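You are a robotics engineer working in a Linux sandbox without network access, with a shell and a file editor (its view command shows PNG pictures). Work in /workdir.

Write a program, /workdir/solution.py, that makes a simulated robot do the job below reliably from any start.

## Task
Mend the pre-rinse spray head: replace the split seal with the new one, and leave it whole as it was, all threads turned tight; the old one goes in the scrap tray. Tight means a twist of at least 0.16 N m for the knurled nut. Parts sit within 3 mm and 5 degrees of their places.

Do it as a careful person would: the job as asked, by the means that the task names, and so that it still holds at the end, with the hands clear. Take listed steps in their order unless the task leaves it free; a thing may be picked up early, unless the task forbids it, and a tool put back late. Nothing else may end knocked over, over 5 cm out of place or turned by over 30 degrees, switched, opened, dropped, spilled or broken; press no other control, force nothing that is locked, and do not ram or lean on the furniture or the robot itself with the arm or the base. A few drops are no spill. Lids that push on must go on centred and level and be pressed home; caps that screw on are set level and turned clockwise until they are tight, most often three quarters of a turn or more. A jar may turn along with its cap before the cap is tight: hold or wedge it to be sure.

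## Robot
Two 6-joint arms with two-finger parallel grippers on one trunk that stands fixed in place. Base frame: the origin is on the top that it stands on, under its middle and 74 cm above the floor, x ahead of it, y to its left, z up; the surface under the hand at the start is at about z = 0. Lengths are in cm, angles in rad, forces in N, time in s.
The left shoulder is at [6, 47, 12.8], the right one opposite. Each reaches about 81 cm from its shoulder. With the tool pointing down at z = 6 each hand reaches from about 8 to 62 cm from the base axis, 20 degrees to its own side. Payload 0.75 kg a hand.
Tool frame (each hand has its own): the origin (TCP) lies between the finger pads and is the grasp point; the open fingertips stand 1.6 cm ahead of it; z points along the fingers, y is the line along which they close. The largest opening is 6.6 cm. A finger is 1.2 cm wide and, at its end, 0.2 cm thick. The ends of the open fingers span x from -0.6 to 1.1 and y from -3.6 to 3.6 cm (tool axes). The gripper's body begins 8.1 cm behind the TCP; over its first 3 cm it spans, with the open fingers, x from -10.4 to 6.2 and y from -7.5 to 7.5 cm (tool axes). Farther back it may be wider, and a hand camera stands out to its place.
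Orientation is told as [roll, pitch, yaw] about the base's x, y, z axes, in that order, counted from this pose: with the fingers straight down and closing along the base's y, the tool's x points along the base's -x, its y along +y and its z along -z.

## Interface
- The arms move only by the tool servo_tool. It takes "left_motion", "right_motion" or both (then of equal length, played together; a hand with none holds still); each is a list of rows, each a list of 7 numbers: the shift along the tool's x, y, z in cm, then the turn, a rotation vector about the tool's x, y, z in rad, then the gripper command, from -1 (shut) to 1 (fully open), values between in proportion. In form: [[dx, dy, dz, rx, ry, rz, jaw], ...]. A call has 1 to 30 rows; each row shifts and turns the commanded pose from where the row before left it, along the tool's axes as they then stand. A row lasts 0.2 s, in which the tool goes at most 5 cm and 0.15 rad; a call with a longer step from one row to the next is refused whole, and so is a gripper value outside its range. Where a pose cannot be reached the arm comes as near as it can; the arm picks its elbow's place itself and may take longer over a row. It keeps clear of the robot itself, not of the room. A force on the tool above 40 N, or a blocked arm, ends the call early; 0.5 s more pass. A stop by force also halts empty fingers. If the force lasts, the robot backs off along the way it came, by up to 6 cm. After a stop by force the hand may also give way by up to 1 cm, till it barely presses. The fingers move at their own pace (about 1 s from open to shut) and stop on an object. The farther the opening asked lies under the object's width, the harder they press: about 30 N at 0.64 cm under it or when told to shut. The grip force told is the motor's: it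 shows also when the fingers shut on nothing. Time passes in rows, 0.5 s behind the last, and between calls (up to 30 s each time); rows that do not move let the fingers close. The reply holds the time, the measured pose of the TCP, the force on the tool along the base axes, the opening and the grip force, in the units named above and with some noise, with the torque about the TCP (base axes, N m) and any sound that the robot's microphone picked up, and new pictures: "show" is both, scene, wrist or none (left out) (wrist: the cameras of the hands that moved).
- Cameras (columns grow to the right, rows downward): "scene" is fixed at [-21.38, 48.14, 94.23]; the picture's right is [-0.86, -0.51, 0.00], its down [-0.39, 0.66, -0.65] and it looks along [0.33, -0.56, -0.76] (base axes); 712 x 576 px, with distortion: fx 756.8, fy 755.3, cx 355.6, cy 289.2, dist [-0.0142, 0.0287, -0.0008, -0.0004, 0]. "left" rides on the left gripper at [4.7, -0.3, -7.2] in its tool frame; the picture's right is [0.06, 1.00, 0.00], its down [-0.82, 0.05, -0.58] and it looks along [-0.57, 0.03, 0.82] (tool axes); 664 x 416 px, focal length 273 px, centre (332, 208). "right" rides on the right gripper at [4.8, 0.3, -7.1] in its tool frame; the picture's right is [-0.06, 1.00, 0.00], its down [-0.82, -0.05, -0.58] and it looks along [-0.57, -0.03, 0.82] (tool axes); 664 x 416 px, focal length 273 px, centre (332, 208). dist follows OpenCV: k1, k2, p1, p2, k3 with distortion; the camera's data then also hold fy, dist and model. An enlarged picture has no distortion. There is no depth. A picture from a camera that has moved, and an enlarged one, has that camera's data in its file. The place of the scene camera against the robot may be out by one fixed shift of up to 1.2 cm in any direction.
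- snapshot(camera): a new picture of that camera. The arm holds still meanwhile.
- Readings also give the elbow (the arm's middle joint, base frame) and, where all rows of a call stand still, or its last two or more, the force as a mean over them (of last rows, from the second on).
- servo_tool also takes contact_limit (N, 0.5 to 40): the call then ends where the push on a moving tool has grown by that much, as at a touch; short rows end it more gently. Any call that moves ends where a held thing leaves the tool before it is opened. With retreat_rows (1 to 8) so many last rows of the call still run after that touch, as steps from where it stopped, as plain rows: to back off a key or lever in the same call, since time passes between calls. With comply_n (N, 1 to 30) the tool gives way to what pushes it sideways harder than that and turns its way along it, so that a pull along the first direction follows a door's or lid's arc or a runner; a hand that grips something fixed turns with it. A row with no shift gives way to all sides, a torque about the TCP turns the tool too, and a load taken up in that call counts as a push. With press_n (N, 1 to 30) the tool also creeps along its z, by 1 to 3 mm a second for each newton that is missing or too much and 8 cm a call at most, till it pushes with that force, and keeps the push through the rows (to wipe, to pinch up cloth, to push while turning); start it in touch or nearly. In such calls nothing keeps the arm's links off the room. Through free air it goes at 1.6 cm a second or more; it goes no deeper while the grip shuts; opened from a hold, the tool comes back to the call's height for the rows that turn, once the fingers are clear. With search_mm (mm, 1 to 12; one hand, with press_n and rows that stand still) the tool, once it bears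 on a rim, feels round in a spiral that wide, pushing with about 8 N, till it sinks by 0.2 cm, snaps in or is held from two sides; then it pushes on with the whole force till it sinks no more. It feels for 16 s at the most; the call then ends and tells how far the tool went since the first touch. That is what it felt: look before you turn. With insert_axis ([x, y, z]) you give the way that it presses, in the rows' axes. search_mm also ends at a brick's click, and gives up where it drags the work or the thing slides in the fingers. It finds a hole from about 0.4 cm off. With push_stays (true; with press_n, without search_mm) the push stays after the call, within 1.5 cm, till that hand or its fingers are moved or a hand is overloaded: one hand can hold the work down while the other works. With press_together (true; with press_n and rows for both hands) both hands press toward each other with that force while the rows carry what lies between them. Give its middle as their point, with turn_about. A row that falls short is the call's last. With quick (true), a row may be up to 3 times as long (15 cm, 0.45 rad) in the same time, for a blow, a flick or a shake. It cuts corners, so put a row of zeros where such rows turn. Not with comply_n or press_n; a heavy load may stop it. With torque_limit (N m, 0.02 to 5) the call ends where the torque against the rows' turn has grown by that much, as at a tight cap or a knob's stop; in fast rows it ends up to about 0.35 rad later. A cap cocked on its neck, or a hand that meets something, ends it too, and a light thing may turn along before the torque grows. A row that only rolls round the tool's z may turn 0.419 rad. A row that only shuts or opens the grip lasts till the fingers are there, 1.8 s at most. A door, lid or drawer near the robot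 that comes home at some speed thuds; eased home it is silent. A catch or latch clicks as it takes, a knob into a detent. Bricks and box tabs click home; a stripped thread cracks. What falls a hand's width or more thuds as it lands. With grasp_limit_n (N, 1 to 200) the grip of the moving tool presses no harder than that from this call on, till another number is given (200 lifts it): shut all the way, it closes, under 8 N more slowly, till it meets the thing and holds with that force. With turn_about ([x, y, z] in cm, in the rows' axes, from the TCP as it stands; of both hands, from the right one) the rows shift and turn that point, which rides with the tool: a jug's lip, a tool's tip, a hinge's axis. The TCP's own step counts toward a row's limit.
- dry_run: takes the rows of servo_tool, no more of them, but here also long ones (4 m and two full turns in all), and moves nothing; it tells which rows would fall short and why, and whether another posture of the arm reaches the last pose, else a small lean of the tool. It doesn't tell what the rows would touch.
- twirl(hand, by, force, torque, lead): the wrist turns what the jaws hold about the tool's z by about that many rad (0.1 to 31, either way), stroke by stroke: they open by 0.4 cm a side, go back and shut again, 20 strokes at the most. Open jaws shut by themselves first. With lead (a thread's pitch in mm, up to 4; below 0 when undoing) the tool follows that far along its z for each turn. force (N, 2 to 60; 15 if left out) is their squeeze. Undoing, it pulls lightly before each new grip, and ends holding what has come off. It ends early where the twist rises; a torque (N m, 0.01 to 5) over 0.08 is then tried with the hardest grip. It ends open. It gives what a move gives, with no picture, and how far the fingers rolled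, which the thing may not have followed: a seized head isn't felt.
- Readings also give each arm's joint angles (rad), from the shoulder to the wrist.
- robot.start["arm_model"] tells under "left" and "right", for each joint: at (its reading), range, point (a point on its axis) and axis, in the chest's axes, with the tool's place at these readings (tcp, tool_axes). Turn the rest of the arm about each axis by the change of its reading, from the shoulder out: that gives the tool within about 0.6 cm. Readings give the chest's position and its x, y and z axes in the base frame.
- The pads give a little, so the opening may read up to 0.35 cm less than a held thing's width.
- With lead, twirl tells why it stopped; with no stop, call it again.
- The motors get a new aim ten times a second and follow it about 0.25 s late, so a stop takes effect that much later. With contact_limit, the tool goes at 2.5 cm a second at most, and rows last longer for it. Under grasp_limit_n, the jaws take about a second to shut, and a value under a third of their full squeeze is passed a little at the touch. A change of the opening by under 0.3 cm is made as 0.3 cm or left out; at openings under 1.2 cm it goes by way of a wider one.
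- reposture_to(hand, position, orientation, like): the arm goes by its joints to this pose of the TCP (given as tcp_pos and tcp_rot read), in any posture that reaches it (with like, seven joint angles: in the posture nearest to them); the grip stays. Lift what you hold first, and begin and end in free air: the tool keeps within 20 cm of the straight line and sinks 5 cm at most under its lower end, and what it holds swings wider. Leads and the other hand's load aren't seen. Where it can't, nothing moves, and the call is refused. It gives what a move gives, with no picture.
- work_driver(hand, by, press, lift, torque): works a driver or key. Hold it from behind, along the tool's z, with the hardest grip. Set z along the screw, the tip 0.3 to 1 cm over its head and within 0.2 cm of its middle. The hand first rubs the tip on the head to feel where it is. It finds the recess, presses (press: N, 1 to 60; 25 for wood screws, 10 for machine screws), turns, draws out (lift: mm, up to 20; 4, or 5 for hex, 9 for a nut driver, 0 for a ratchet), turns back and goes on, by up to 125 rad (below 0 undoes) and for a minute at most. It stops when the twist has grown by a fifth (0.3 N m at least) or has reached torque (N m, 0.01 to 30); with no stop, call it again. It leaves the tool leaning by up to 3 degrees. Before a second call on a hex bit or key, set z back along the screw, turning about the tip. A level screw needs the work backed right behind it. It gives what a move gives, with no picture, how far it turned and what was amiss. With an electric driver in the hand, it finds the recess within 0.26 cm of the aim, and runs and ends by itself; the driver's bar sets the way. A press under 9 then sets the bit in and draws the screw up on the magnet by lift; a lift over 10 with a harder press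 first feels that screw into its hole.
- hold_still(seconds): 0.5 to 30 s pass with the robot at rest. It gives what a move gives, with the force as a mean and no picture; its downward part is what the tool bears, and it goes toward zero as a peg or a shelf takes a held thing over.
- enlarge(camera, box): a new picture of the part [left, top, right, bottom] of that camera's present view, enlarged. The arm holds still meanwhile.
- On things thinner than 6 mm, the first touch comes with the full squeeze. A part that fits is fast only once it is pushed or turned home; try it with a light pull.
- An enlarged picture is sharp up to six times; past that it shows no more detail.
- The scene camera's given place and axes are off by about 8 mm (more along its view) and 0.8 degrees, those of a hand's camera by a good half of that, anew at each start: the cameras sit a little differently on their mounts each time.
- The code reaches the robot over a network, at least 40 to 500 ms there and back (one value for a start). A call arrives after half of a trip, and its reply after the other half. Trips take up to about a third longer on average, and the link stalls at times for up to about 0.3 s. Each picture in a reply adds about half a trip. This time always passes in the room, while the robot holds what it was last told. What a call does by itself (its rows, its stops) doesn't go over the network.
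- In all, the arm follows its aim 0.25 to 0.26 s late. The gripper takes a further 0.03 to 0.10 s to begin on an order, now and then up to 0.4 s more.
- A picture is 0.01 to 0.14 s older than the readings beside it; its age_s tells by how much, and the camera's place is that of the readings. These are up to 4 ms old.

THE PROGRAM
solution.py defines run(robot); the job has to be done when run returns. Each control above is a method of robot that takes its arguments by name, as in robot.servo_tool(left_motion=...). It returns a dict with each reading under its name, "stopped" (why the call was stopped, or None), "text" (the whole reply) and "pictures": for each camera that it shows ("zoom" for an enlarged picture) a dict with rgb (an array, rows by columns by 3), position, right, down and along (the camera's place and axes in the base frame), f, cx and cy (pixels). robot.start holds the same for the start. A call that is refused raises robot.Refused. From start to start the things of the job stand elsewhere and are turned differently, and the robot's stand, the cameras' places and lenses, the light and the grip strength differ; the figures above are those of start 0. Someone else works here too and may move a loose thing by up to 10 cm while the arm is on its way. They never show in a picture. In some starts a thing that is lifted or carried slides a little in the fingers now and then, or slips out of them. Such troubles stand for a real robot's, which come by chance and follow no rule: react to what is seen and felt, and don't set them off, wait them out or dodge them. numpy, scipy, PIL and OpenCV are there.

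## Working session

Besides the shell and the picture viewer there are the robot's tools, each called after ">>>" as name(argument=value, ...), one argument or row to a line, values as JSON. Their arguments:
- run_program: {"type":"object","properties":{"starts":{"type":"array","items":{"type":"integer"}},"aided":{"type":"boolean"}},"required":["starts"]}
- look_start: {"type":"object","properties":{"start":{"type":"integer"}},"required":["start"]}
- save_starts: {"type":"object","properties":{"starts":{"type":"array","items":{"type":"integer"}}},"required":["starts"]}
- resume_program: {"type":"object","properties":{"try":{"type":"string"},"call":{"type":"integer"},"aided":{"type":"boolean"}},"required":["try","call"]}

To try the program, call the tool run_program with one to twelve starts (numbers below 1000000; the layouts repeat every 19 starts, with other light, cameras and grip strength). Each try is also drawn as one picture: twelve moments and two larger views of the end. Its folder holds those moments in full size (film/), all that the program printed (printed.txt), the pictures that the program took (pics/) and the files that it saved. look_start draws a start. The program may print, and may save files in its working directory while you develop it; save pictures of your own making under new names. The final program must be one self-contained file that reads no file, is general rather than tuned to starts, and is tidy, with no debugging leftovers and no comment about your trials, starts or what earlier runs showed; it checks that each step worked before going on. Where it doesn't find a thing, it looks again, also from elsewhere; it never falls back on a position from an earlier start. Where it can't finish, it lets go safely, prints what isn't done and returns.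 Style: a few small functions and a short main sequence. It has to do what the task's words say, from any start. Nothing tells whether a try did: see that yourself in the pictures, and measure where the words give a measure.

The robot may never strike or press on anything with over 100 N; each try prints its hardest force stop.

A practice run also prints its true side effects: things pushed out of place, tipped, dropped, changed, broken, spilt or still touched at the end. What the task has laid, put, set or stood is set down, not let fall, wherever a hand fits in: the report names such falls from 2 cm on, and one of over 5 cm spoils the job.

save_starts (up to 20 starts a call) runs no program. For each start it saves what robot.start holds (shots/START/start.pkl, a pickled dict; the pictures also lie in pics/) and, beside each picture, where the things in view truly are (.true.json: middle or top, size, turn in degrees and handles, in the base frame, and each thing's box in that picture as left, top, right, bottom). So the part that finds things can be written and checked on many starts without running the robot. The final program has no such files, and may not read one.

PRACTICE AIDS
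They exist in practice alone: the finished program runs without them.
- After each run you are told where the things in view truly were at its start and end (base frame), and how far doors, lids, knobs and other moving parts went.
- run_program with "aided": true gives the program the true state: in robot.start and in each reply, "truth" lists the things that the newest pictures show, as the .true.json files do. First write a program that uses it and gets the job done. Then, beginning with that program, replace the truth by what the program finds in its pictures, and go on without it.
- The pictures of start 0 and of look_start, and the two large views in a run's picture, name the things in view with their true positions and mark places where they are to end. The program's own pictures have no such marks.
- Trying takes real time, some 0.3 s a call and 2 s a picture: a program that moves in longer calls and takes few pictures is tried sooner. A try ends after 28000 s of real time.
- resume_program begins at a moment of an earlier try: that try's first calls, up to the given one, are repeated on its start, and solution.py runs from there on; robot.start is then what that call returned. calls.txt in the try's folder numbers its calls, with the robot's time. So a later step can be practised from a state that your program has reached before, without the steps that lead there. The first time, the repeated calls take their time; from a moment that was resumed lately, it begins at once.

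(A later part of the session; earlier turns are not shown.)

```bash
cd /workdir && cat src/a_geometry.py src/b_pictures.py
```

```text
"""Mend the pre-rinse spray head: strip it, swap the seal and build it up again.

Things are found by laying their outlines on pictures. The vice is the landmark against which each hand's true
pose is measured. Every step looks or feels for its result, and is begun afresh where it went amiss.

Lengths are in cm and angles in rad. Poses are 4 x 4 matrices in the base frame.
"""
import re
from contextlib import suppress
from itertools import product

import cv2
import numpy as np
from numpy.linalg import inv, norm
from scipy.ndimage import map_coordinates
from scipy.spatial.transform import Rotation

UP = np.array([0.0, 0.0, 1.0])
DOWN = np.diag([-1.0, 1.0, -1.0])
TIP = 1.6                # fingertips ahead of the TCP
PAD = 0.3                # middle of a fingertip along the tool's x
FOREHAND = 20.2          # wrist to TCP
LIMB = 30.3              # upper arm and forearm
REACH = 58.8             # shoulder to wrist, with some bend left in the elbow
TRAVEL = 16.0            # TCP height at which a held part clears the spray head
LOW = 6.6                # and at which it clears the tray's rim
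SLACK = np.array([0.0017, 0.013, 0.003, 0, 0, 0])    # half the dead band of each joint
PLAY = np.array([0.05, 0.02, 0.02, 0.05, 0.05, 0.05, 1, 1, 0.3])    # how far each joint and the base may be misread
MIDDLE = np.array([22.0, 0.0, 0.0])                  # of the bench within reach
WIDE = (30, 24, 16, 10, 6, 4, 3, 3)                  # pixels searched in the rounds of a fit from a rough guess
CELL = 0.1                                           # grid of the first guesses
BLUR = 0.15                                          # pixels by which all edges may seem to lie out or in
STUD_TOP = 10.2          # above the bench
LEAN = 0.68              # of the hand at the most, to right a part that has tumbled
ASKEW = 0.22             # tilt in the fingers beyond which a part is laid down and taken anew
STROKE = 2.6             # turn of the wrist in one stroke
TWIST = 0.24             # N m on the nut, over and above the wrist's own friction


class Retry(Exception):
    """A step went amiss and can be begun afresh."""


class GiveUp(Exception):
    """The job can't be finished."""


# ---------------------------------------------------------------- geometry
def frame(position=(0, 0, 0), axes=np.eye(3)):
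    pose = np.eye(4)
    pose[:3, :3], pose[:3, 3] = axes, position
    return pose


def turn(vector):
    return Rotation.from_rotvec(vector).as_matrix()


def level(place, z, yaw=0.0):
    """An upright pose at a height over a place."""
    return frame((place[0], place[1], z), turn(UP * yaw))


def heading(pose):
    return np.arctan2(-pose[0, 1], pose[1, 1])


def apply(pose, points):
    return np.asarray(points) @ pose[:3, :3].T + pose[:3, 3]


def tilt_of(pose):
    return np.arccos(np.clip(pose[2, 2], -1, 1))


def slant(held):
    """The lean that the hand needs to have a part upright, from the part's pose in the tool frame."""
    return np.arctan2(held[0, 2], -held[2, 2])


def gap(start, end):
    """The shift and the turn, in base axes, that lead from one pose to another."""
    return np.r_[end[:3, 3] - start[:3, 3], Rotation.from_matrix(end[:3, :3] @ start[:3, :3].T).as_rotvec()]


def shifted(pose, step):
    """The pose after a shift and, if the step has six numbers, a turn, both in base axes."""
    step = np.r_[step, 0, 0, 0]
    return frame(pose[:3, 3] + step[:3], turn(step[3:6]) @ pose[:3, :3])


def apart(one, other):
    return norm(one[:2, 3] - other[:2, 3])


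def square(middle, half, cell):
    """A level grid of points."""
    steps = np.arange(-half, half + cell / 2, cell)
    return np.stack(np.meshgrid(steps, steps, 0), axis=-1)[:, :, 0] + middle


def hover(place, z=TRAVEL, yaw=0.0, lean=0.0):
    """The tool's pose over a place, with the fingers down."""
    return level(place, z, yaw) @ frame(axes=DOWN @ turn([0, lean, 0]))


def backed(tool, height):
    """The tool drawn back along its own axis to this height."""
    return tool @ frame((0, 0, (height - tool[2, 3]) / tool[2, 2]))


# ---------------------------------------------------------------- shapes
# An edge is a row of nine numbers: a point, the tangent there and the way out of the thing.
def line(start, end, outward, count):
    start, end = np.array(start, float), np.array(end, float)
    return np.hstack([np.linspace(start, end, count), np.tile(end - start, (count, 1)), np.tile(outward, (count, 1))])


def circle(radius, z, count=48):
    angle = np.arange(count) * 2 * np.pi / count
    radial = np.c_[np.cos(angle), np.sin(angle), 0 * angle]
    return np.hstack([radial * radius + UP * z, np.cross(UP, radial), radial])


def hole(radius, z, count):
    return circle(radius, z, count) * np.repeat([1, 1, -1], 3)


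def barrel(eye, radius, low, high, count=48, sides=0):
    """The silhouette of a cylinder round the z axis."""
    rim = circle(radius, 0, count)
    facing = rim[:, 6:] @ eye > radius
    rim[:, 2] = np.where(facing == (eye[2] > (low + high) / 2), low, high)
    edges, distance = [rim], norm(eye[:2])
    for sign in (-1, 1) if sides and distance > radius else ():
        angle = np.arctan2(eye[1], eye[0]) + sign * np.arccos(radius / distance)
        radial = np.array([np.cos(angle), np.sin(angle), 0])
        edges.append(line(radial * radius + UP * low, radial * radius + UP * high, radial, sides + 2)[1:-1])
    return np.vstack(edges)


def slab(eye, half_x, half_y, low, high, corner):
    """The silhouette of a flat box, short of its corners."""
    edges = []
    for normal in np.array([(1, 0, 0), (-1, 0, 0), (0, 1, 0), (0, -1, 0)]):
        half, length = (half_x, half_y - corner) if normal[0] else (half_y, half_x - corner)
        middle = normal * half + UP * (low if eye @ normal > half else high)
        along = np.cross(UP, normal) * length
        edges.append(line(middle - along, middle + along, normal, int(4 * length)))
    return np.vstack(edges)


def beside(eye, edges, radius, low, high):
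    """The edges whose line of sight misses a cylinder round the z axis."""
    rays = edges[:, :3] + np.linspace(-0.3, 1, 130)[:, None, None] * (eye - edges[:, :3])
    return edges[~((norm(rays[..., :2], axis=2) < radius) & (rays[..., 2] > low) & (rays[..., 2] < high)).any(axis=0)]


def placed(pose, edges):
    return (edges.reshape(-1, 3, 3) @ pose[:3, :3].T).reshape(-1, 9) + np.r_[pose[:3, 3], np.zeros(6)]


def finger_outline(width):
    near, far = np.array([0.792, width / 2, TIP]), np.array([-0.173, width / 2, TIP])
    inner, outer = np.array([-0.353, 0.1, -1]), np.array([0.208, 0.417, -1])
    back = near + [0, 0.2, 0]
    one = np.vstack([line(far + [0.15, 0, 0], near - [0.15, 0, 0], (0, -1, 0), 8),
                     line(far + 0.2 * inner, far + 3 * inner, (-1, -1, 0), 14),
                     line(back + 0.2 * outer, back + 2.2 * outer, (1, 0, 0), 12)])
    return [("dark", np.vstack([one, one * np.tile([1, -1, 1], 3)]))]


def patch(back, x_from, x_to, y_from, y_to, cell=1.2):
    """Points of the tool frame on a cross-section this far behind the fingertips."""
    xs, ys = (np.linspace(a, b, 2 + int((b - a) / cell)) for a, b in ((x_from, x_to), (y_from, y_to)))
    return np.array([(x, y, TIP - back) for x in xs for y in ys])


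def finger_points(width):
    cuts = ((0, -0.2, 0.8, 0.2), (1, -0.55, 1, 0.65), (2, -0.9, 1.25, 1.05), (3, -1.25, 1.45, 1.5),
            (4, -1.7, 1.7, 1.9), (5, -2.2, 2.1, 2.3), (6, -3, 2.6, 2.7), (7, -3.7, 3.2, 2.8))
    return np.vstack([patch(back, a, b, width / 2 + back / 10, width / 2 + thick) for back, a, b, thick in cuts])


def hand_points(width):
    """Points on the fingers, the gripper's body, the camera and the wrist."""
    half = np.vstack([finger_points(width), patch(8.5, -3.7, 3.7, 0, 7.6), patch(8.3, 4, 6.2, 0, 1.6)]
                     + [patch(back, -10.4, -3.7, 0, 2.5) for back in (10, 13, 16)]
                     + [patch(back, -5, 5, 0, 5, 2.5) for back in (12, 15, 18, 21)])
    return np.vstack([half, half * [1, -1, 1]])


def crowding(points, blocks, margin):
    """How far sets of points come within a margin of blocks (pose, half length, half width, rounding, height)."""
    total = 0.0
    for pose, half_x, half_y, rounding, height in blocks:
        local = apply(inv(pose), points)
        past = np.abs(local[..., :2]) - (half_x, half_y)
        aside = norm(np.maximum(past, 0), axis=-1) + np.minimum(past.max(axis=-1), 0) - rounding
        least = np.maximum(aside, local[..., 2] - height).min(axis=-1)
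        total = total + np.maximum(margin - least, 0) ** 2 / margin + 5 * (least < 0)
    return total


# ---------------------------------------------------------------- things
class Part:
    """A round part, with its origin in the middle of its underside."""
    stances = [np.eye(4)]    # the turns of it that look different when it stands upright
    tumbles = ()             # tilts and headings at which it can also come to rest
    soft = False
    plain = 0.6              # share of its outline that has to show
    reaches = (5, 4, 3, 2, 2)    # pixels searched in the rounds of a fit
    play = 0.0               # how far above its seat it may stand on the stud
    waist = 0.5              # share of its height at which the fingers bear
    flare = 0.0              # by how much the bore's radius is greater at the underside

    def __init__(self, name, colour, radius, bore, height, seat, entry, grip):
        self.name, self.colour, self.radius, self.bore, self.height = name, colour, radius, bore, height
        self.seat, self.entry = seat, entry    # height of the underside when fitted, and where the fit begins
        self.grip = grip                       # height of the fingertips on it
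        self.opening = min(2 * radius + 1.6, 6.6)
        self.least = 0.7 * radius if self.soft else 2 * radius - 0.6    # narrowest opening that can hold it
        self.pose, self.squash, self.moved, self.fallen = None, 1.0, False, False
        self.misses = []                       # poses at which it wasn't seen
        self.tries = []                        # its pose and the tool's in approaches that failed

    @property
    def rests(self):
        """All the ways in which it can lie on the origin."""
        return self.stances + [self.resting(level((0, 0), 0, yaw) @ frame(axes=turn([0, tilt, 0])), np.zeros(3))
                               for tilt, yaw in self.tumbles]

    def hull(self):
        return np.vstack([circle(self.radius, z, 16)[:, :3] for z in (0, self.height)]) * (1, self.squash, 1)

    def resting(self, pose, place):
        """The pose, shifted so that the part lies on a place."""
        hull = apply(pose, self.hull())
        return shifted(pose, place - np.r_[hull[:, :2].mean(axis=0), hull[:, 2].min()])

    def middle(self):
        return apply(self.pose, UP * self.waist * self.height)

    def foot(self):
        return np.r_[self.middle()[:2], apply(self.pose, self.hull())[:, 2].min()]

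    def top(self):
        return apply(self.pose, self.hull())[:, 2].max()

    def grasp(self, yaw, lean, aside):
        """The tool's pose that has the fingertips on both sides of the part, so far aside of its middle."""
        z = max(self.middle()[2] + self.grip - self.waist * self.height, self.foot()[2] + 0.33)
        return hover(self.middle(), z, yaw, lean) @ frame((0.6 * np.sin(lean) - PAD, aside, -TIP))

    def mouth(self, eye):
        """The near rim of the bore, at the end that faces the eye."""
        radius, z = (self.bore, self.height) if eye[2] > self.height / 2 else (self.bore + self.flare, 0)
        rim = hole(radius, z, 16 + 8 * int(2 * self.bore))
        return rim[(rim[:, 6:] @ eye <= 0) & (abs(eye[2]) > 0.5 * norm(eye))]

    def blocks(self):
        return [(level(self.middle(), 0), 0, 0, self.radius, self.top())]


class Seal(Part):
    """A rubber ring; it is flattened along its y while the fingers hold it."""
    soft = True
    flank = 0.2              # its foot doesn't stand out from its shadow
    tumbles = [(np.pi / 2, yaw) for yaw in np.arange(8) * np.pi / 8]

    def outline(self, eye):
        outside = barrel(eye, self.radius, self.flank, self.height, sides=int(2 * self.height) - 1)
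        return [(self.colour, np.vstack([outside, self.mouth(eye)]) * np.tile([1, self.squash, 1], 3))]


class Worn(Seal):
    """Its colour is so dull that other things can pass for it on edge, so it is sought on edge only after a fall."""

    @property
    def rests(self):
        return super().rests if self.fallen or tilt_of(self.pose) > ASKEW else self.stances


class Bumper(Seal):
    flank, flare = 0.0, 0.46
    tumbles = [(np.pi, 0)] + [(np.pi / 2, yaw) for yaw in np.arange(16) * np.pi / 8]


class Nut(Part):
    """A knurled drum on a narrower collar. Seen end on, the drum's flank only mirrors what is near."""
    tumbles = [(np.pi, 0)] + [(tilt, yaw) for tilt in (1.15, np.pi / 2) for yaw in np.arange(16) * np.pi / 8]
    play, waist, collar = 0.7, 0.72, 0.9

    def outline(self, eye):
        low, high, sides = self.collar, self.height, 5
        if abs(eye[2]) > 1.2 * norm(eye[:2]):
            low, high, sides = (high, high, 0) if eye[2] > 0 else (low, low, 0)
        drum = beside(eye, barrel(eye, self.radius, low, high, 48, sides), self.collar, 0, self.collar)
        collar = barrel(eye, self.collar, 0, self.collar, 32, sides)
        collar = beside(eye, collar, self.radius, self.collar - 0.1, self.height)
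        upturned = [("any", circle(self.collar, 0))] * bool(-eye[2] > norm(eye[:2]))
        return [(self.colour, np.vstack([drum, collar, self.mouth(eye)]))] + upturned


class Face(Part):
    """The chrome disc mirrors whatever is near. It is known by its spray holes, from afar by its bore and rim."""
    stances = [level((0, 0), 0, yaw) for yaw in np.arange(12) * np.pi / 36]

    def outline(self, eye):
        if norm(eye) > 18:
            bore, rim = circle(self.bore - 0.05, self.height, 16), circle(self.radius, self.height, 32)
            return [(self.colour, bore), ("any", rim)]
        holes = np.vstack([circle(1.70, self.height, 18), circle(1.35, self.height, 12)]) * np.repeat([1, 0, 0], 3)
        return [(self.colour, (holes[:, None] + circle(0.1, 0, 4)).reshape(-1, 9))]


class Tray:
    name, colour, height, floor, plain, reaches = "scrap tray", "orange", 2.5, 0.4, 0.7, WIDE
    stances = rests = [level((0, 0), 0, yaw) for yaw in np.arange(-8, 8) * np.pi / 16]
    pose, misses, tries = None, [], []

    def outline(self, eye):
        return [(self.colour, slab(eye, 6.5, 5.0, 1.2, self.height, 1.2))]

    def foot(self):
        return self.pose[:3, 3]

    def blocks(self):
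        ends = [(self.pose @ frame((x, 0, 0)), 0, 4.7, 0.3, self.height) for x in (-6.2, 6.2)]
        sides = [(self.pose @ frame((0, y, 0)), 6.2, 0, 0.3, self.height) for y in (-4.7, 4.7)]
        return [(self.pose, 6.5, 5.0, 0, self.floor)] + ends + sides


class Head:
    """The spray head in its vice: origin on the bench under the stud, handle along x."""
    name, colour, height = "spray head", "dark", 0.638
    handle = frame((0, 0, 2.638), turn([0, np.pi / 2, 0]))
    stances = [np.eye(4)]
    pose, misses = None, []

    def outline(self, eye):
        plate = slab(eye, 4.5, 7.0, 0, self.height, 0.4)
        plate = plate[(plate[:, 0] < 0) | (np.abs(plate[:, 1]) > 2.2)]
        bolts = [hole(0.53, 1.07, 12) + np.r_[x, y, np.zeros(7)] for x in (-3.2, 3.2) for y in (-5.8, 5.8)]
        grip = placed(self.handle, barrel(apply(inv(self.handle), eye), 1.385, 5.21, 14.84, 16, 16))
        return [(colour, beside(eye, edges, 3.1, 5.5, 9.6))
                for colour, edges in (("dark", np.vstack([plate, *bolts])), ("blue", grip[np.abs(grip[:, 7]) > 0.5]))]

    def blocks(self):
        """The plate, the jaws, the body, the stud, the handle, its lever, and in steps what stands beyond it."""
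        along = self.pose @ frame((8.5, 0, 0))
        beyond = [(self.pose @ frame((x + 15, 0, 0)), 15, 60, 0, height) for x, height in ((22, 4), (26, 12), (31, 27))]
        return [(self.pose, 4.5, 7, 0, 0.8), (self.pose, 2.2, 3.1, 0, 5), (self.pose, 0, 0, 2.9, 9.4),
                (self.pose, 0, 0, 0.5, STUD_TOP), (along, 6.5, 0, 1.4, 4), (along, 6.5, 0, 0.6, 7.2)] + beyond


# ---------------------------------------------------------------- pictures
def probes(edges):
    """The points of edges, and those a small step along them and a small step out of them."""
    return [edges[:, :3] + step for step in (0, 0.002 * edges[:, 3:6], 0.01 * edges[:, 6:])]


def outward(points, along, out):
    """Unit normals of a flat outline, given a step along it and a step out of it from each point."""
    normal = (along - points)[:, ::-1] * [1, -1]
    side = np.sign(((out - points) * normal).sum(axis=1, keepdims=True))
    return normal * side / (norm(normal, axis=1, keepdims=True) + 1e-12)


class Picture:
    """A camera's picture, as maps in which each kind of thing stands out."""

    def __init__(self, data):
        self.rgb = cv2.GaussianBlur(data["rgb"].astype(np.float32), (0, 0), 0.7)
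        red, green, blue = cv2.split(self.rgb)
        warmth = np.log((red + 8) ** 2 / (green + 8) / (blue + 8))
        umber = np.maximum(0.9 - 3 * np.abs(warmth - np.median(warmth) - 0.3), 0)    # a little warmer than the bench
        self.maps = {"dark": -np.log(self.rgb.max(axis=2) + 8), "blue": (blue - red) / 110,
                     "brass": (1.07 * green - 0.2 * red - blue) / 80, "red": (red - green) / 160,
                     "orange": (red - blue) / 250, "umber": cv2.morphologyEx(umber, cv2.MORPH_OPEN, np.ones((3, 3)))}
        self.maps["any"] = self.maps["dark"]    # for edges that may be darker on either side
        self.focal = np.array([data["f"], data.get("fy", data["f"])])
        self.centre = np.array([data["cx"], data["cy"]]) - 0.5
        axes = Rotation.from_matrix(np.c_[data["right"], data["down"], data["along"]]).as_matrix()
        self.pose = frame(data["position"], axes)
        self.free = np.zeros(red.shape, np.uint8)
        self.free[4:-4, 4:-4] = 1

    def project(self, points):
        local = apply(inv(self.pose), points)
        return local[..., :2] / np.maximum(local[..., 2:], 0.1) * self.focal + self.centre

    def gaze(self):
        """The point of the bench in the middle of the picture."""
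        return self.pose[:3, 3] - self.pose[:3, 2] * self.pose[2, 3] / self.pose[2, 2]

    @staticmethod
    def read(layer, pixels, order=1):
        return map_coordinates(layer, [pixels[..., 1], pixels[..., 0]], order=order, mode="nearest")

    def blank(self, points, margin=3):
        """Leave the hull of these points out of all later searches."""
        hull = cv2.convexHull(np.clip(self.project(points), -5000, 5000).astype(np.int32))
        cv2.fillConvexPoly(self.free, hull, 0)
        cv2.polylines(self.free, [hull], True, 0, 2 * margin)

    def bare(self, points, around):
        """Which points show plain bench, judged by the bench around a place."""
        usual, seen = (np.log(np.stack([self.read(layer, pixels) for layer in cv2.split(self.rgb)], axis=-1) + 8)
                       for pixels in (self.project(square(around, 20, 1)), self.project(points)))
        inside = self.read(self.free, self.project(square(around, 20, 1)), 0) > 0
        change = seen - np.median(usual[inside], axis=0)
        return (np.ptp(change, axis=-1) < 0.2) & (np.abs(change.mean(axis=-1)) < 0.4)

    def trace(self, pose, edges):
        """Pixels and outward unit normals of a shape's edges."""
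        pixels, along, out = (self.project(apply(pose, points)) for points in probes(edges))
        return pixels, outward(pixels, along, out)

    def find_edges(self, colour, pixels, normal, reach):
        """How far along each normal the colour ends, and whether it plainly does."""
        steps = np.arange(-reach - 1, reach + 1.1, 0.5)
        scan = pixels[:, None] + steps[:, None] * normal[:, None]
        across = normal[:, None, ::-1] * [1, -1]
        profile = np.mean([self.read(self.maps[colour], scan + side * across) for side in (-1.5, 0, 1.5)], axis=0)
        drop, steps = profile[:, :-4] - profile[:, 4:], steps[2:-2]
        drop = np.abs(drop) if colour == "any" else drop * (colour == "dark" or profile[:, :-4] > 0)
        drop *= self.read(self.free, scan[:, 2:-2], 0)
        best = np.argmax(drop * np.exp(-0.5 * (steps / reach) ** 2), axis=1).clip(1, len(steps) - 2)
        before, peak, after = (drop[np.arange(len(best)), best + k] for k in (-1, 0, 1))
        fine = np.clip(0.25 * (before - after) / np.minimum(before - 2 * peak + after, -1e-6), -0.5, 0.5)
        return steps[best] + fine, peak > 0.06

    def fit(self, outline, guess, spread, reaches=(10, 6, 4, 3, 3)):
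        """Lay an outline on the picture; spread tells how far (xy, z, tilt, yaw) may be off the guess.

        Gives the pose and the share of the outline that was found there.
        """
        pose, weight = guess, np.repeat([*spread, BLUR], [2, 1, 2, 1, 1]) ** -2.0
        for reach in reaches:
            sets = [(colour, edges, *self.trace(pose, edges))
                    for colour, edges in outline(apply(inv(pose), self.pose[:3, 3])) if len(edges)]
            edges, pixels, normal = (np.vstack([each[k] for each in sets]) for k in (1, 2, 3))
            offset, plain = map(np.concatenate, zip(*(self.find_edges(c, p, n, reach) for c, _, p, n in sets)))
            visible = self.read(self.free, pixels, 0) > 0
            slope = np.array([((self.project(apply(shifted(pose, step), edges[:, :3])) - pixels) * normal).sum(axis=1)
                              for step in 1e-4 * np.eye(6)]).T / 1e-4
            slope = np.c_[slope, np.ones(len(slope))]
            step, prior = np.zeros(7), np.r_[gap(pose, guess), 0]
            for scale in np.geomspace(reach, max(0.4, reach / 8), 6):
                trust = (plain & visible) / (1 + ((offset - slope @ step) / scale) ** 2) / max(0.7, scale) ** 2
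                step = np.linalg.solve(slope.T @ (trust[:, None] * slope) + np.diag(weight),
                                       slope.T @ (trust * offset) + weight * prior)
            pose = shifted(pose, step)
        found = plain & visible & (np.abs(offset - slope @ step) < 1.2)
        return pose, found.sum() / max(visible.sum(), 0.4 * len(found))

    def guesses(self, thing, around, half, stances=None, count=4):
        """The likeliest poses, with scores, of a thing that stands on the plane of a pose, within a square."""
        grid = square(UP * thing.height, half + 8, CELL)
        pixels = self.project(apply(around, grid))
        sharp, soft = (cv2.GaussianBlur(self.read(self.maps[thing.colour], pixels), (0, 0), size) for size in (1, 4))
        rise_y, rise_x = np.gradient(sharp - soft)    # without the soft edges of shadows
        weight = self.read(self.free, pixels, 0) / (np.hypot(rise_x, rise_y) + 0.03)
        found = []
        for stance in stances or thing.stances:
            stencil = self.stencil(thing, around, stance)
            score = -sum(cv2.filter2D(rise * weight, -1, stencil[..., k].copy(), borderType=cv2.BORDER_CONSTANT)
                         for k, rise in enumerate((rise_x, rise_y)))
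            score[np.abs(grid[..., :2]).max(axis=2) > half] = 0
            for _ in range(count):
                best = np.unravel_index(score.argmax(), score.shape)
                found.append((score[best], around @ level(grid[best], 0) @ stance))
                cv2.circle(score, (int(best[1]), int(best[0])), int(min(1.5, half / 2) / CELL), 0, -1)
        return sorted((each for each in found if each[0] > 0), key=lambda each: -each[0])

    def stencil(self, thing, around, stance):
        """The thing's outline as it falls on the plane of its top: a kernel of outward directions."""
        eye = apply(inv(around), self.pose[:3, 3])
        edges = placed(stance, thing.outline(apply(inv(stance), eye))[0][1])
        flat, along, out = ((point - eye) * (eye[2] - thing.height) / (eye[2] - point[:, 2:]) + eye
                            for point in probes(edges))
        cells = np.round(flat[:, :2] / CELL).astype(int)
        size = np.abs(cells).max()
        kernel = np.zeros((2 * size + 1, 2 * size + 1, 2))
        np.add.at(kernel, (cells[:, 1] + size, cells[:, 0] + size), outward(flat[:, :2], along[:, :2], out[:, :2]))
        return kernel / len(edges)

    def choose(self, thing, guesses, spread):
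        """Fit the best few guesses of each kind and place; gives the pose that shows most plainly, or None.

        For each guess, spread tells how far its height and tilt may be off.
        """
        tried, fits = [], []
        for score, guess in guesses:
            alike = sum(apart(guess, other) < 2.5 and abs(guess[2, 2] - other[2, 2]) < 0.3 for other in tried)
            if len(tried) >= 14 or alike >= 3:
                continue
            tried.append(guess)
            pose, match = self.fit(thing.outline, guess, (0.5, *spread(guess), 0.2), thing.reaches)
            if match > thing.plain:
                size = sum(len(edges) for _, edges in thing.outline(apply(inv(pose), self.pose[:3, 3])))
                fits.append((score * size * match ** 4 / np.exp(2 * (pose - guess)[2, 3] ** 2), pose))
        return max(fits, key=lambda each: each[0], default=(0, None))[1]

    def find(self, thing, around, half, rise, tilt):
        """The pose of a thing that stands near a pose, or None."""
        return self.choose(thing, self.guesses(thing, around, half), lambda guess: (rise, tilt))

    def find_head(self, head, ring, middle, half):
        """The pose of the whole spray head, known by its bumper ring with the blue handle beside it, or None."""
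        best, pose, layer = 0.08, None, self.maps["blue"] * self.free
        for score, guess in self.guesses(ring, level(middle, ring.seat), half, count=6):
            for yaw in np.arange(-np.pi, np.pi, 0.05):
                trial = level(guess[:3, 3], 0, yaw)
                blue = np.clip([self.read(layer, self.project(apply(trial, [(x, y, 3) for x in range(7, 15)])))
                                for y in (-1, -0.5, 0.5, 1, -3, 3)], 0, 1)
                merit = score * (blue[:4].mean() - blue[4:].mean())
                if merit > best:
                    best, pose = merit, trial
        seen, match = (None, 0) if pose is None else self.fit(head.outline, pose, (1, 0.1, 0.005, 0.06))
        return level(pose[:3, 3], 0, heading(seen)) if match > 0.3 else None
```

```bash
cd /workdir && cat src/c_arm.py
```

```text
# ---------------------------------------------------------------- arms
class Arm:
    """One arm. Its true pose follows from the reading and from joint offsets that are measured in pictures."""

    def __init__(self, robot, side, sounds):
        self.robot, self.side, self.sounds = robot, side, sounds
        self.model = robot.start["arm_model"][side]
        self.shoulder = np.add(robot.start["chest position"], self.model["point"][1])
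        self.rest = hover(self.shoulder + (22, 0, 0), 28)
        self.offsets, self.slack = np.zeros(9), np.zeros(6)
        self.jaw, self.load, self.held = 1.0, None, None
        self.note(robot.start)
        self.aim = self.read
        self.mount = inv(self.read) @ Picture(robot.start["pictures"][side]).pose

    @property
    def pose(self):
        return shifted(self.read, self.slope @ self.offsets)

    def note(self, reply):
        """Take the readings of a reply."""
        self.reply, self.width = reply, reply[self.side + "_grip_width"]
        axes = Rotation.from_euler("xyz", reply[self.side + "_tcp_rot"]).as_matrix() @ DOWN
        self.read = frame(reply[self.side + "_tcp_pos"], axes)
        self.slope = np.c_[self.jacobian(), np.eye(6, 3)]
        self.sounds += re.findall("snap|pop", str(reply.get("heard")))

    def stretch(self, pose):
        return norm(apply(pose, (0, 0, -FOREHAND)) - self.shoulder)

    def toward(self, pose):
        """The pose, drawn in toward the shoulder as far as it is out of reach."""
        inward = (self.shoulder - pose[:3, 3]) * (1, 1, 0)
        while self.stretch(pose) > REACH:
            pose = shifted(pose, inward / 200)
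        return pose

    def reaches(self, pose, spare=0.0):
        """Whether the elbow and the three joints of the wrist all stay well within their ranges."""
        x, y, z = apply(pose, (0, 0, -FOREHAND)) - self.shoulder
        stretch = norm([x, y, z])
        if stretch > REACH - spare or np.hypot(x, y) < 16:
            return False
        pitch = np.pi / 2 - np.arctan2(z, np.hypot(x, y)) + np.arccos(stretch / (2 * LIMB))
        wrist = turn([0, -pitch, 0]) @ turn(-UP * np.arctan2(y, x)) @ pose[:3, :3]
        bend, roll = np.arccos(wrist[2, 2]), np.arctan2(wrist[2, 1], -wrist[2, 0])
        return 0.3 < bend < 2.05 and wrist[0, 2] > 0 and abs(roll) < 2.8

    def lifts(self, pose):
        """Whether it reaches a pose, and the same pose at the height for travel."""
        return self.reaches(pose) and self.reaches(shifted(pose, UP * (TRAVEL - pose[2, 3])))

    def jacobian(self):
        link, joints = np.eye(4), []
        for axis, point, rest, angle in zip(self.model["axis"], self.model["point"], self.model["at"],
                                            self.reply[self.side + "_joint angles"]):
            if any(axis):
                joints.append((link[:3, :3] @ axis, apply(link, point)))
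                link = link @ frame(point, turn(np.multiply(axis, angle - rest))) @ frame(np.negative(point))
        tcp = apply(link, self.model["tcp"])
        return np.array([np.r_[np.cross(axis, tcp - point), axis] for axis, point in joints]).T

    def servo(self, rows, **options):
        """Play rows, and keep track of what the fingers hold."""
        self.note(self.robot.servo_tool(**{self.side + "_motion": np.array(rows, float).tolist()}, **options))
        stopped = self.reply["stopped"]
        if stopped or norm(gap(self.aim, self.read)[3:]) > 0.12:    # the command stays where the move ended
            self.aim = self.read
        if stopped and self.load:
            self.note(self.robot.hold_still(seconds=1))
        if self.load:
            self.load.pose = self.pose @ self.held
            if self.width < self.load.least:
                lost, self.load = self.load, None
                lost.fallen, lost.pose = True, lost.pose if lost.pose[2, 3] > 5 else level(lost.middle(), 0)
                raise Retry(f"the {lost.name} slipped out of the fingers")
        if stopped and not options.keys() & {"torque_limit", "press_n"} and "left the tool" not in stopped:
            raise Retry(stopped)

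    def send(self, step=(0, 0, 0, 0, 0, 0), pace=3.0, **options):
        """Shift and turn the commanded pose by a step given in base axes."""
        step, before, rows = np.array(step, float), self.read, []
        count = int(np.ceil(max(norm(step[:3]) / pace, norm(step[3:]) / 0.12, 1e-6)))
        for row in range(count):
            axes = self.aim[:3, :3].T
            rows.append([*(axes @ step[:3] / count), *(axes @ step[3:] / count), self.jaw])
            self.aim = shifted(self.aim, step / count)
            if len(rows) == 30 or row == count - 1:
                self.servo(rows, **options)
                rows = []
        asked, moved = np.linalg.solve(self.slope[:, :6], np.c_[step, gap(before, self.read)]).T
        self.slack = np.clip(self.slack + asked - moved, -SLACK, SLACK)
        self.slack = np.where((np.abs(moved) > 0.003) & (asked * moved > 0), np.sign(moved) * SLACK, self.slack)

    def move(self, target, wrist=True, **options):
        """One move toward a true pose, with the dead band of each joint taken up."""
        jacobian, wanted = self.slope[:, :6], gap(self.pose, target)
        joints = np.linalg.solve(jacobian, wanted)
        if not wrist:
            joints = np.r_[np.linalg.solve(jacobian[:3, :3], wanted[:3]), 0, 0, 0]
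        effect = np.abs(joints) * norm(jacobian[:3], axis=0)
        take_up = (np.sign(joints) * SLACK - self.slack) * np.clip(effect / [0.03, 0.1, 0.03, 1, 1, 1] - 1, 0, 1)
        self.send((wanted if wrist else jacobian @ joints) + jacobian @ take_up, **options)

    def settle(self, target, within=0.06, height=0.2, lean=0.02, tries=10):
        """Trim the pose till it is on the target; the sticky wrist joints are left out of the last trims."""
        for _ in range(tries):
            miss = np.abs(gap(self.pose, target))
            if norm(miss[:2]) < within and miss[2] < height and miss[3:].max() < lean:
                return
            self.move(target, wrist=miss[3:].max() > lean or miss[:3].max() > 0.8)

    def rise(self, height=TRAVEL):
        if self.jaw == -1 and not self.load:    # the fingers may have shut on something fixed
            self.open_to(self.width + 1.6)
        try:
            if self.pose[2, 3] < height - 0.7:
                self.move(shifted(self.pose, UP * (height - self.pose[2, 3])), pace=2)
        except Retry:    # what holds the hand down is let go
            self.open_to(self.width + 1.6)
            raise

    def travel(self, target):
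        """Go up, across and down to a pose."""
        miss = gap(self.pose, target)
        if norm(miss[:2]) > 1.5 or norm(miss[3:]) > 0.2:
            self.rise()
            if norm(miss[3:]) > 2:    # the shorter way round may lead past the wrist's stop
                self.move(hover(self.pose[:3, 3], self.pose[2, 3]))
            self.move(shifted(target, UP * max(TRAVEL - target[2, 3], 0)))
        self.settle(target, 0.4, 0.5, 0.04, 3)

    def park(self):
        if not self.load:
            self.open_to(6.6)
        self.rise(20)
        self.travel(self.rest)

    def creep(self, target, beyond=0.0, step=0.25):
        """Step down or up to the target, or that far beyond it, unless something holds the hand; tells if it did."""
        if apart(self.pose, target) > 1:
            raise Retry("the hand can't get to its place")
        way, lag, moving = np.sign(target[2, 3] - self.pose[2, 3]), 0.0, False
        while (left := way * (target[2, 3] - self.pose[2, 3]) + beyond) > 0.08:
            asked, before = min(step, max(left, 0.15)), self.pose[2, 3]
            self.move(shifted(target, UP * (before + way * asked - target[2, 3])), wrist=False)
            moved = way * (self.pose[2, 3] - before)
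            moving |= moved > 0.1
            lag = 0.0 if moved > 0.5 * asked else lag + asked - moved
            push = self.reply[self.side + "_force"][2]
            if lag > (2.4 * step if moving and self.load else 1.7) or (push < -22 if way > 0 else push > 14):
                self.send([0, 0, -way * max(lag, 0.6), 0, 0, 0])
                return True
        return False

    def press(self, force, **options):
        self.servo([[0, 0, 0, 0, 0, 0, self.jaw]] * 8, press_n=force, **options)
        self.aim = self.read

    def roll(self, angle, pace=0.3, **options):
        """Turn the tool about its own axis, clockwise from above if positive; tells how far it got."""
        count, before = int(np.ceil(abs(angle) / pace)), self.read
        self.aim = self.aim @ frame(axes=turn(UP * angle))
        self.servo([[0, 0, 0, 0, 0, angle / count, self.jaw]] * count, **options)
        return gap(before, self.read)[3:] @ before[:3, 2]

    def twist(self):
        """The torque with which the tool turns something clockwise."""
        return -self.read[:3, 2] @ self.reply[self.side + "_wrist_torque"]

    def open_to(self, width):
        self.load = None
        jaw = float(np.clip(width / 3.3 - 1, -1, 1))
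        if jaw != self.jaw:
            self.jaw = jaw
            self.servo([[0, 0, 0, 0, 0, 0, jaw]] * 2)

    def shut_on(self, part, least):
        self.open_to(0)
        if not least < (width := self.width) < 2 * part.radius + 0.1:
            self.open_to(part.opening)
            raise Retry(f"the fingers shut to {width:.1f} cm, not on the {part.name}")

    def look(self, fingers=False):
        """A picture of the hand's camera at its true pose, by default without the fingers and what they hold."""
        self.send(show="wrist")
        picture = Picture(self.reply["pictures"][self.side])
        picture.pose = self.pose @ self.mount
        for side in () if fingers else (-1, 1):
            finger = finger_points(self.width) * (1, side, 1)
            picture.blank(apply(self.pose, finger[finger[:, 2] > -5]))
        if self.load:
            self.measure_load(picture)
        return picture

    def calibrate(self):
        """Find how the camera sits on the hand from the fingers in its picture."""
        picture = self.look(fingers=True)
        picture.pose = self.mount
        tool, match = picture.fit(lambda eye: finger_outline(self.width), np.eye(4), (0.5, 0.5, 0.004, 0.008), WIDE)
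        if match > 0.7:
            self.mount = inv(tool) @ self.mount
        return match > 0.7

    def correct(self, change):
        """Take it that the tool truly stands at change @ pose, and share the difference out among the joints."""
        miss = gap(self.read, change @ self.pose) - self.slope @ self.offsets
        self.offsets = self.offsets + PLAY * (np.linalg.pinv(self.slope * PLAY) @ miss)

    def take(self, part, fitted):
        """Shut the fingers, which square the part up between them. Rubber keeps its shape while it is fitted."""
        self.shut_on(part, 2 * part.radius - 0.5 if fitted else part.least)
        middle = apply(inv(self.pose), part.middle()) * (1, 0, 1)
        axes = turn([0, -slant(inv(self.pose) @ part.pose), 0]) @ DOWN
        self.held = frame(middle, axes) @ frame(-UP * part.waist * part.height)
        self.load, part.moved, part.fallen, part.misses, part.tries = part, True, False, [], []

    def laying_at(self, place, yaw):
        """The tool's pose that has the held part lie on a place, as upright as the hand's lean allows."""
        tool = hover(place, 0, yaw, np.clip(slant(self.held), -LEAN, LEAN))
        return self.load.resting(tool @ self.held, place) @ inv(self.held)

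    def carrying_to(self, place):
        """The tool's pose that has the held part at a level place, with the hand facing the same way."""
        return place @ level((0, 0), 0, heading(frame(axes=DOWN) @ self.held)) @ inv(self.held)

    def measure_load(self, picture):
        """See how the part sits in the fingers, and leave it out of the picture."""
        self.load.squash = min(self.width / (2 * self.load.radius) + 0.015, 1) if self.load.soft else 1
        seen = picture.find(self.load, self.pose @ self.held, 0.8, 0.3, 0.08) if abs(slant(self.held)) < LEAN else None
        if seen is not None:
            self.held = inv(self.pose) @ seen
        picture.blank(apply(self.pose @ self.held, self.load.hull()), 4)
        self.load.squash = 1
```

```bash
cd /workdir && sed -n 1,240p src/d_bench.py
```

```text
# ---------------------------------------------------------------- the work
class Bench:
    """What is known of the things on the bench, and the steps of the job."""

    def __init__(self, robot):
        self.robot, self.head, self.tray = robot, Head(), Tray()
        self.sounds = []    # the bumper ring pops as it comes off and snaps as it goes home
        self.arms = [Arm(robot, side, self.sounds) for side in ("left", "right")]
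        self.parts = self.nut, self.ring, self.face, self.old, self.new = (
            #    name, colour, radius, bore, height, seat, entry, grip height
            Nut("knurled nut", "brass", 1.27, 0.47, 2.1, 8.9, STUD_TOP, 0.6),
            Bumper("bumper ring", "blue", 2.88, 1.94, 3.36, 6.07, 8.9, 1.45),
            Face("spray face", "dark", 2.33, 0.53, 1.0, 7.9, STUD_TOP, 0.4),
            Worn("split seal", "umber", 1.8, 1.21, 0.9, 7.0, 7.8, 0.4),
            Seal("new seal", "red", 1.8, 1.21, 0.9, 7.0, 7.8, 0.33))
        self.fixed = [(np.eye(4), 0, 0, 4.6, 6), (np.eye(4), 0, 0, 3.5, 99)]    # the robot's trunk and shoulders
        self.fixed += [(level(arm.shoulder, 0), 0, 0, 11, 99) for arm in self.arms]
        self.overview = None    # picture of the scene camera
        self.taken = []         # blocks on places that turned out not to be free

    # ------------------------------------------------------------ finding things
    def survey(self):
        """Find the spray head, the tray and the new seal."""
        for arm in self.arms:
            arm.park()
            if not any(arm.calibrate() or arm.move(shifted(arm.pose, (-3, 0, -2))) for _ in range(3)):
                print(f"The {arm.side} camera's place is taken as given.")
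        self.overview = Picture(self.robot.snapshot(camera="scene")["pictures"]["scene"])
        self.search(self.head, lambda view: view.find_head(self.head, self.ring, MIDDLE, 26))
        for arm in sorted(self.arms, key=lambda each: -each.stretch(hover(self.head.pose[:3, 3]))):
            for height in (20, TRAVEL):
                self.over_head(self.use(arm), height)
        for part in (self.nut, self.ring, self.face, self.old):
            part.pose = self.head.pose @ frame(UP * part.seat)
        for thing in (self.tray, self.new):
            self.search(thing, lambda view: self.spot(view, thing, MIDDLE, 34))

    def spot(self, picture, thing, place, half):
        """Find a loose thing near a place, in any way that it can lie. Against other things it may lie tilted."""
        def possible(pose):
            refuted = sum(apart(pose, miss) < 2 for miss in thing.misses) > 2
            return not refuted and (place[2] > 5 or not crowding(pose[None, :3, 3], solid, 0.4))

        def spread(pose):
            if thing is not self.tray and crowding(level(pose[:3, 3], 0)[None, :3, 3], around, thing.radius):
                return 0.6, 0.25
            return (0.3, 0.015) if pose[2, 2] > 0.9 else (0.05, 0.03)

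        loose = [block for part in self.loose(thing) for block in part.blocks()] * (thing is not self.tray)
        solid = self.fixed + self.head.blocks()[1:] + loose
        around = solid + self.head.blocks()[:1] + (self.tray.blocks()[1:] if self.tray.pose is not None else [])
        guesses = picture.guesses(thing, frame(place), half, thing.rests)
        if guesses and thing is self.tray and thing.pose is not None:    # from close by, only part of it shows
            guesses.insert(0, (guesses[0][0], thing.pose))
        return picture.choose(thing, [each for each in guesses if possible(each[1])], spread)

    def search(self, thing, finder):
        """Look for a thing: in the overview if it is new to us, and then through the hands' cameras."""
        def view_from(lookout):
            arm = self.use(self.nearest(lookout))
            arm.travel(arm.toward(lookout))
            return arm.look()

        last = level(MIDDLE, 0) if thing.pose is None else thing.pose
        lookouts = [hover((x, y), 22, yaw) for x in (16, 27) for y in (-24, -8, 8, 24) for yaw in (-1.2, 0, 1.2)]
        lookouts.sort(key=lambda pose: apart(pose @ frame((-5, 0, 0)), last))
        for lookout in [None] * (thing.pose is None) + lookouts:
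            pose = finder(self.overview if lookout is None else view_from(lookout))
            if pose is not None and self.nearest(pose).stretch(hover(pose[:3, 3])) < REACH + 5:
                thing.pose = pose
                return
        if thing.misses:
            thing.misses = []
            raise Retry(f"the {thing.name} may be at a place that was ruled out")
        raise GiveUp(f"the {thing.name} is nowhere to be seen")

    def register(self, arm):
        """Measure the hand's true pose against the vice; gives the picture."""
        picture, head = arm.look(), self.head
        seen, match = picture.fit(head.outline, head.pose, (0.5, 0.5, 0.02, 0.04))
        if match < 0.75:
            guesses = [head.pose] + [pose for _, pose in picture.guesses(head, head.pose, 7)[:2]]
            fits = [picture.fit(head.outline, guess, (2, 2, 0.06, 0.06), WIDE) for guess in guesses]
            seen, match = max([(seen, match)] + fits, key=lambda each: each[1])
        if match < 0.5:
            raise Retry("the vice isn't plain to see")
        arm.correct(head.pose @ inv(seen))
        picture.pose = arm.pose @ arm.mount
        return picture

    def over_head(self, arm, height=TRAVEL):
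        """Look down on the head; from higher up the hand leans, to have the vice well inside the picture."""
        arm.travel(arm.toward(self.head.pose @ hover((PAD, 0), height, lean=0.05 * max(height - TRAVEL, 0))))
        return self.register(arm)

    def at_head(self, opening):
        """Bring the nearer hand close over the head."""
        arm = self.use(self.nearest(self.head.pose))
        arm.rise()
        arm.open_to(opening)
        self.over_head(arm)
        self.over_head(arm, 14)
        return arm

    def sight(self, arm, thing, half):
        """Measure a loose thing near its last place; tells if it is there."""
        seen = self.spot(arm.look(), thing, thing.foot() * (1, 1, thing.foot()[2] > 0.4), half)
        if seen is None:
            thing.misses, thing.tries = thing.misses + [thing.pose], thing.tries + [(thing.pose, arm.pose)]
        else:
            thing.pose = seen
        return seen is not None

    def follow(self, arm, thing):
        """Measure a thing on the bench; if it has gone, search for it."""
        if not self.sight(arm, thing, 13):
            self.search(thing, lambda view: self.spot(view, thing, view.gaze(), 22))
            raise Retry(f"the {thing.name} wasn't where it was last seen")

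    def see_fitted(self, picture, part):
        """Measure a part on the head; tells if it is there. The split seal doesn't show there and is felt for."""
        seat = self.head.pose @ frame(UP * (part.seat + part.play / 2))
        seen = seat if part is self.old else picture.find(part, seat, 0.4, 0.3, 0.03)
        if seen is None:
            seen = self.spot(picture, part, self.head.pose[:3, 3] + UP * 9.2, 2.5)
        if seen is not None:
            part.pose = seen
        return seen is not None

    def find(self, arm, part):
        """Go and look at a part where it was last, or where it will have fallen; if it isn't there, search."""
        arm.rise()
        arm.open_to(part.opening)
        if part.pose[2, 3] > 5 and apart(part.pose, self.head.pose) < 9:
            self.over_head(arm)
            heights = (14, 17) if part is self.face else (14, 17, 21)    # from afar, the bare head looks like the face
            if any(self.see_fitted(self.over_head(arm, height), part) for height in heights):
                return
        if part.foot()[2] > 1.5:
            part.pose = level(part.middle(), 0)
        arm.travel(backed(part.grasp(*self.best_grasp(arm, part)), TRAVEL))
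        self.follow(arm, part)
        if self.where(part) is self.tray:
            self.follow(arm, self.tray)

    # ------------------------------------------------------------ planning
    def nearest(self, pose):
        return min(self.arms, key=lambda arm: norm(pose[:3, 3] - arm.shoulder))

    def use(self, arm):
        """Clear the bench for one arm."""
        for other in self.arms:
            if other is not arm and apart(other.pose, other.rest) > 3:
                other.park()
        return arm

    def best_arm(self, part, goal):
        """The arm that reaches the part, and if can be its goal too, with the least stretch."""
        def cost(arm):
            here, there = (arm.stretch(hover(thing.pose[:3, 3])) for thing in (part, goal or part))
            return max(here - REACH, 0), max(here, there)
        return min(self.arms, key=cost)

    def loose(self, without):
        return [part for part in self.parts if part is not without and part.pose is not None and part.pose[2, 3] < 5]

    def blocks(self, without):
        things = [self.head, self.tray] + self.loose(without)
        return self.fixed + [block for thing in things for block in thing.blocks()]

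    def fitted(self, part):
        return apart(part.pose, self.head.pose) < 1 and part.pose[2, 3] > 5 and tilt_of(part.pose) < 0.5

    def where(self, part):
        """The head or the tray if the part is in its place there, None if it lies on the bench, else the part."""
        x, y, _ = np.abs(apply(inv(self.tray.pose), part.middle()))
        if part.pose[2, 3] < 5:
            return self.tray if x < 6 and y < 4.5 else None
        miss = gap(self.head.pose @ frame(UP * part.seat), part.pose)
        seated = norm(miss[:2]) < 0.27 and miss[2] < 0.3 + part.play and tilt_of(part.pose) < 0.08
        return self.head if seated else part

    def best_grasp(self, arm, part):
        """The grasp that keeps the hand, its fingertips and its view clear and does most to right a tumbled part."""
        if self.fitted(part):
            return heading(self.head.pose), 0.0, 0.0
        yaws = (heading(part.pose) + np.arange(12) * np.pi / 12 + np.pi / 2) % np.pi - np.pi / 2
        choices = np.array(list(product(yaws, np.linspace(-LEAN, LEAN, 9), (0, -0.6, 0.6, -1.1, 1.1))))
        poses = np.array([part.grasp(*choice) for choice in choices])
        lean, across = np.abs([(slant(held), held[1, 2]) for held in inv(poses) @ part.pose]).T
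        cost = 1.2 * lean + 3 * np.maximum(lean - LEAN, 0) + 8 * across + np.abs(choices) @ (0.15, 0, 3)
        view = np.vstack([np.linspace((PAD, 0, 0), arm.mount[:3, 3] - UP * back, 16) for back in (0, TRAVEL)])
        tips = patch(0.7, -0.2, 0.8, -part.opening / 2 - 0.1, part.opening / 2 + 0.1, 0.4)
        for weight, shape, margin in ((1, hand_points(part.opening), 1.5), (0.3, view, 1.5), (3, tips, 0.3)):
            cost += weight * crowding(np.array([apply(pose, shape) for pose in poses]), self.blocks(part), margin)
        for place, tool in part.tries:
            cost += [(apart(place, part.pose) < 2) * max(1 - norm(gap(pose, tool)[3:]), 0) for pose in poses]
        cost += [100 * (not arm.lifts(pose)) for pose in poses]
        return choices[cost.argmin()]

    def open_places(self, part, arms):
        """The places that these arms reach and the part fits on, with costs that favour bare bench near the head."""
        places = square(self.head.pose[:3, 3], 27, 1.5).reshape(-1, 3)
        places = places[[place[0] > 3 and all(each.reaches(hover(place), 2) for each in arms) for place in places]]
        places = places[crowding(places[:, None], self.blocks(part), part.radius + 0.5) == 0]
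        way = places - self.head.pose[:3, 3]
        cost = 0.05 * (norm(way, axis=1) + np.abs(places[:, 0] - MIDDLE[0]) + 4 * np.maximum(way[:, 0] - 8, 0))
        cost -= 1.5 * self.overview.bare(places[:, None] + square((3, 0, 0), 6, 2).reshape(-1, 3), MIDDLE).mean(axis=1)
        return places, cost + 2 * (np.abs(places[:, 1]) < 8)    # the middle is kept free for handing over

    def free_place(self, arm, arms):
        """Where to lay the held part down, and at which yaw, with room for the hand now and later."""
        lean, choices = np.clip(slant(arm.held), -LEAN, LEAN), []
        leans = (lean, -lean * (abs(slant(arm.held)) > 1.5 * LEAN))
        places, cost = self.open_places(arm.load, arms)
        for yaw in (0, -0.7, 0.7, -1.4, 1.4) if abs(lean) > ASKEW or len(arms) > 1 else (0,):
            tools = [hover((0, 0), 1 + TIP, yaw, each) @ frame((-PAD, 0, 0)) for each in leans]
            shape = np.vstack([apply(tool, hand_points(6.6)) for tool in tools] + [arm.load.hull(), UP])
            missed = np.array([sum(not arm.lifts(shifted(tool, place)) for tool in tools) for place in places])
            total = cost + crowding(places[:, None] + shape, self.blocks(arm.load) + self.taken, 2.5) + 30 * missed
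            choices.append((total.min() + 0.2 * abs(yaw), places[total.argmin()], yaw))
        return min(choices, key=lambda each: each[0])[1:]

    # ------------------------------------------------------------ moving parts
    def bring(self, part, goal=None):
        """Put a part on the head, in the tray or, with no goal, on the bench, and see that it is there."""
        for _ in range(10):
            arm = self.use(next((arm for arm in self.arms if arm.load), self.best_arm(part, goal)))
            if not arm.load:
                self.find(arm, part)
                if self.where(part) is goal and (goal or not part.fallen):    # what fell on the bench is laid down anew
                    return
                if self.best_arm(part, goal) is not arm:
                    continue
                self.pick(arm, part)
            if goal is None or not arm.reaches(hover(goal.pose[:3, 3])):
                self.lay_down(arm, part, self.arms if goal else [arm])
            elif abs(slant(arm.held)) > ASKEW:
                self.lay_down(arm, part, [arm])
            elif goal is self.tray:
```

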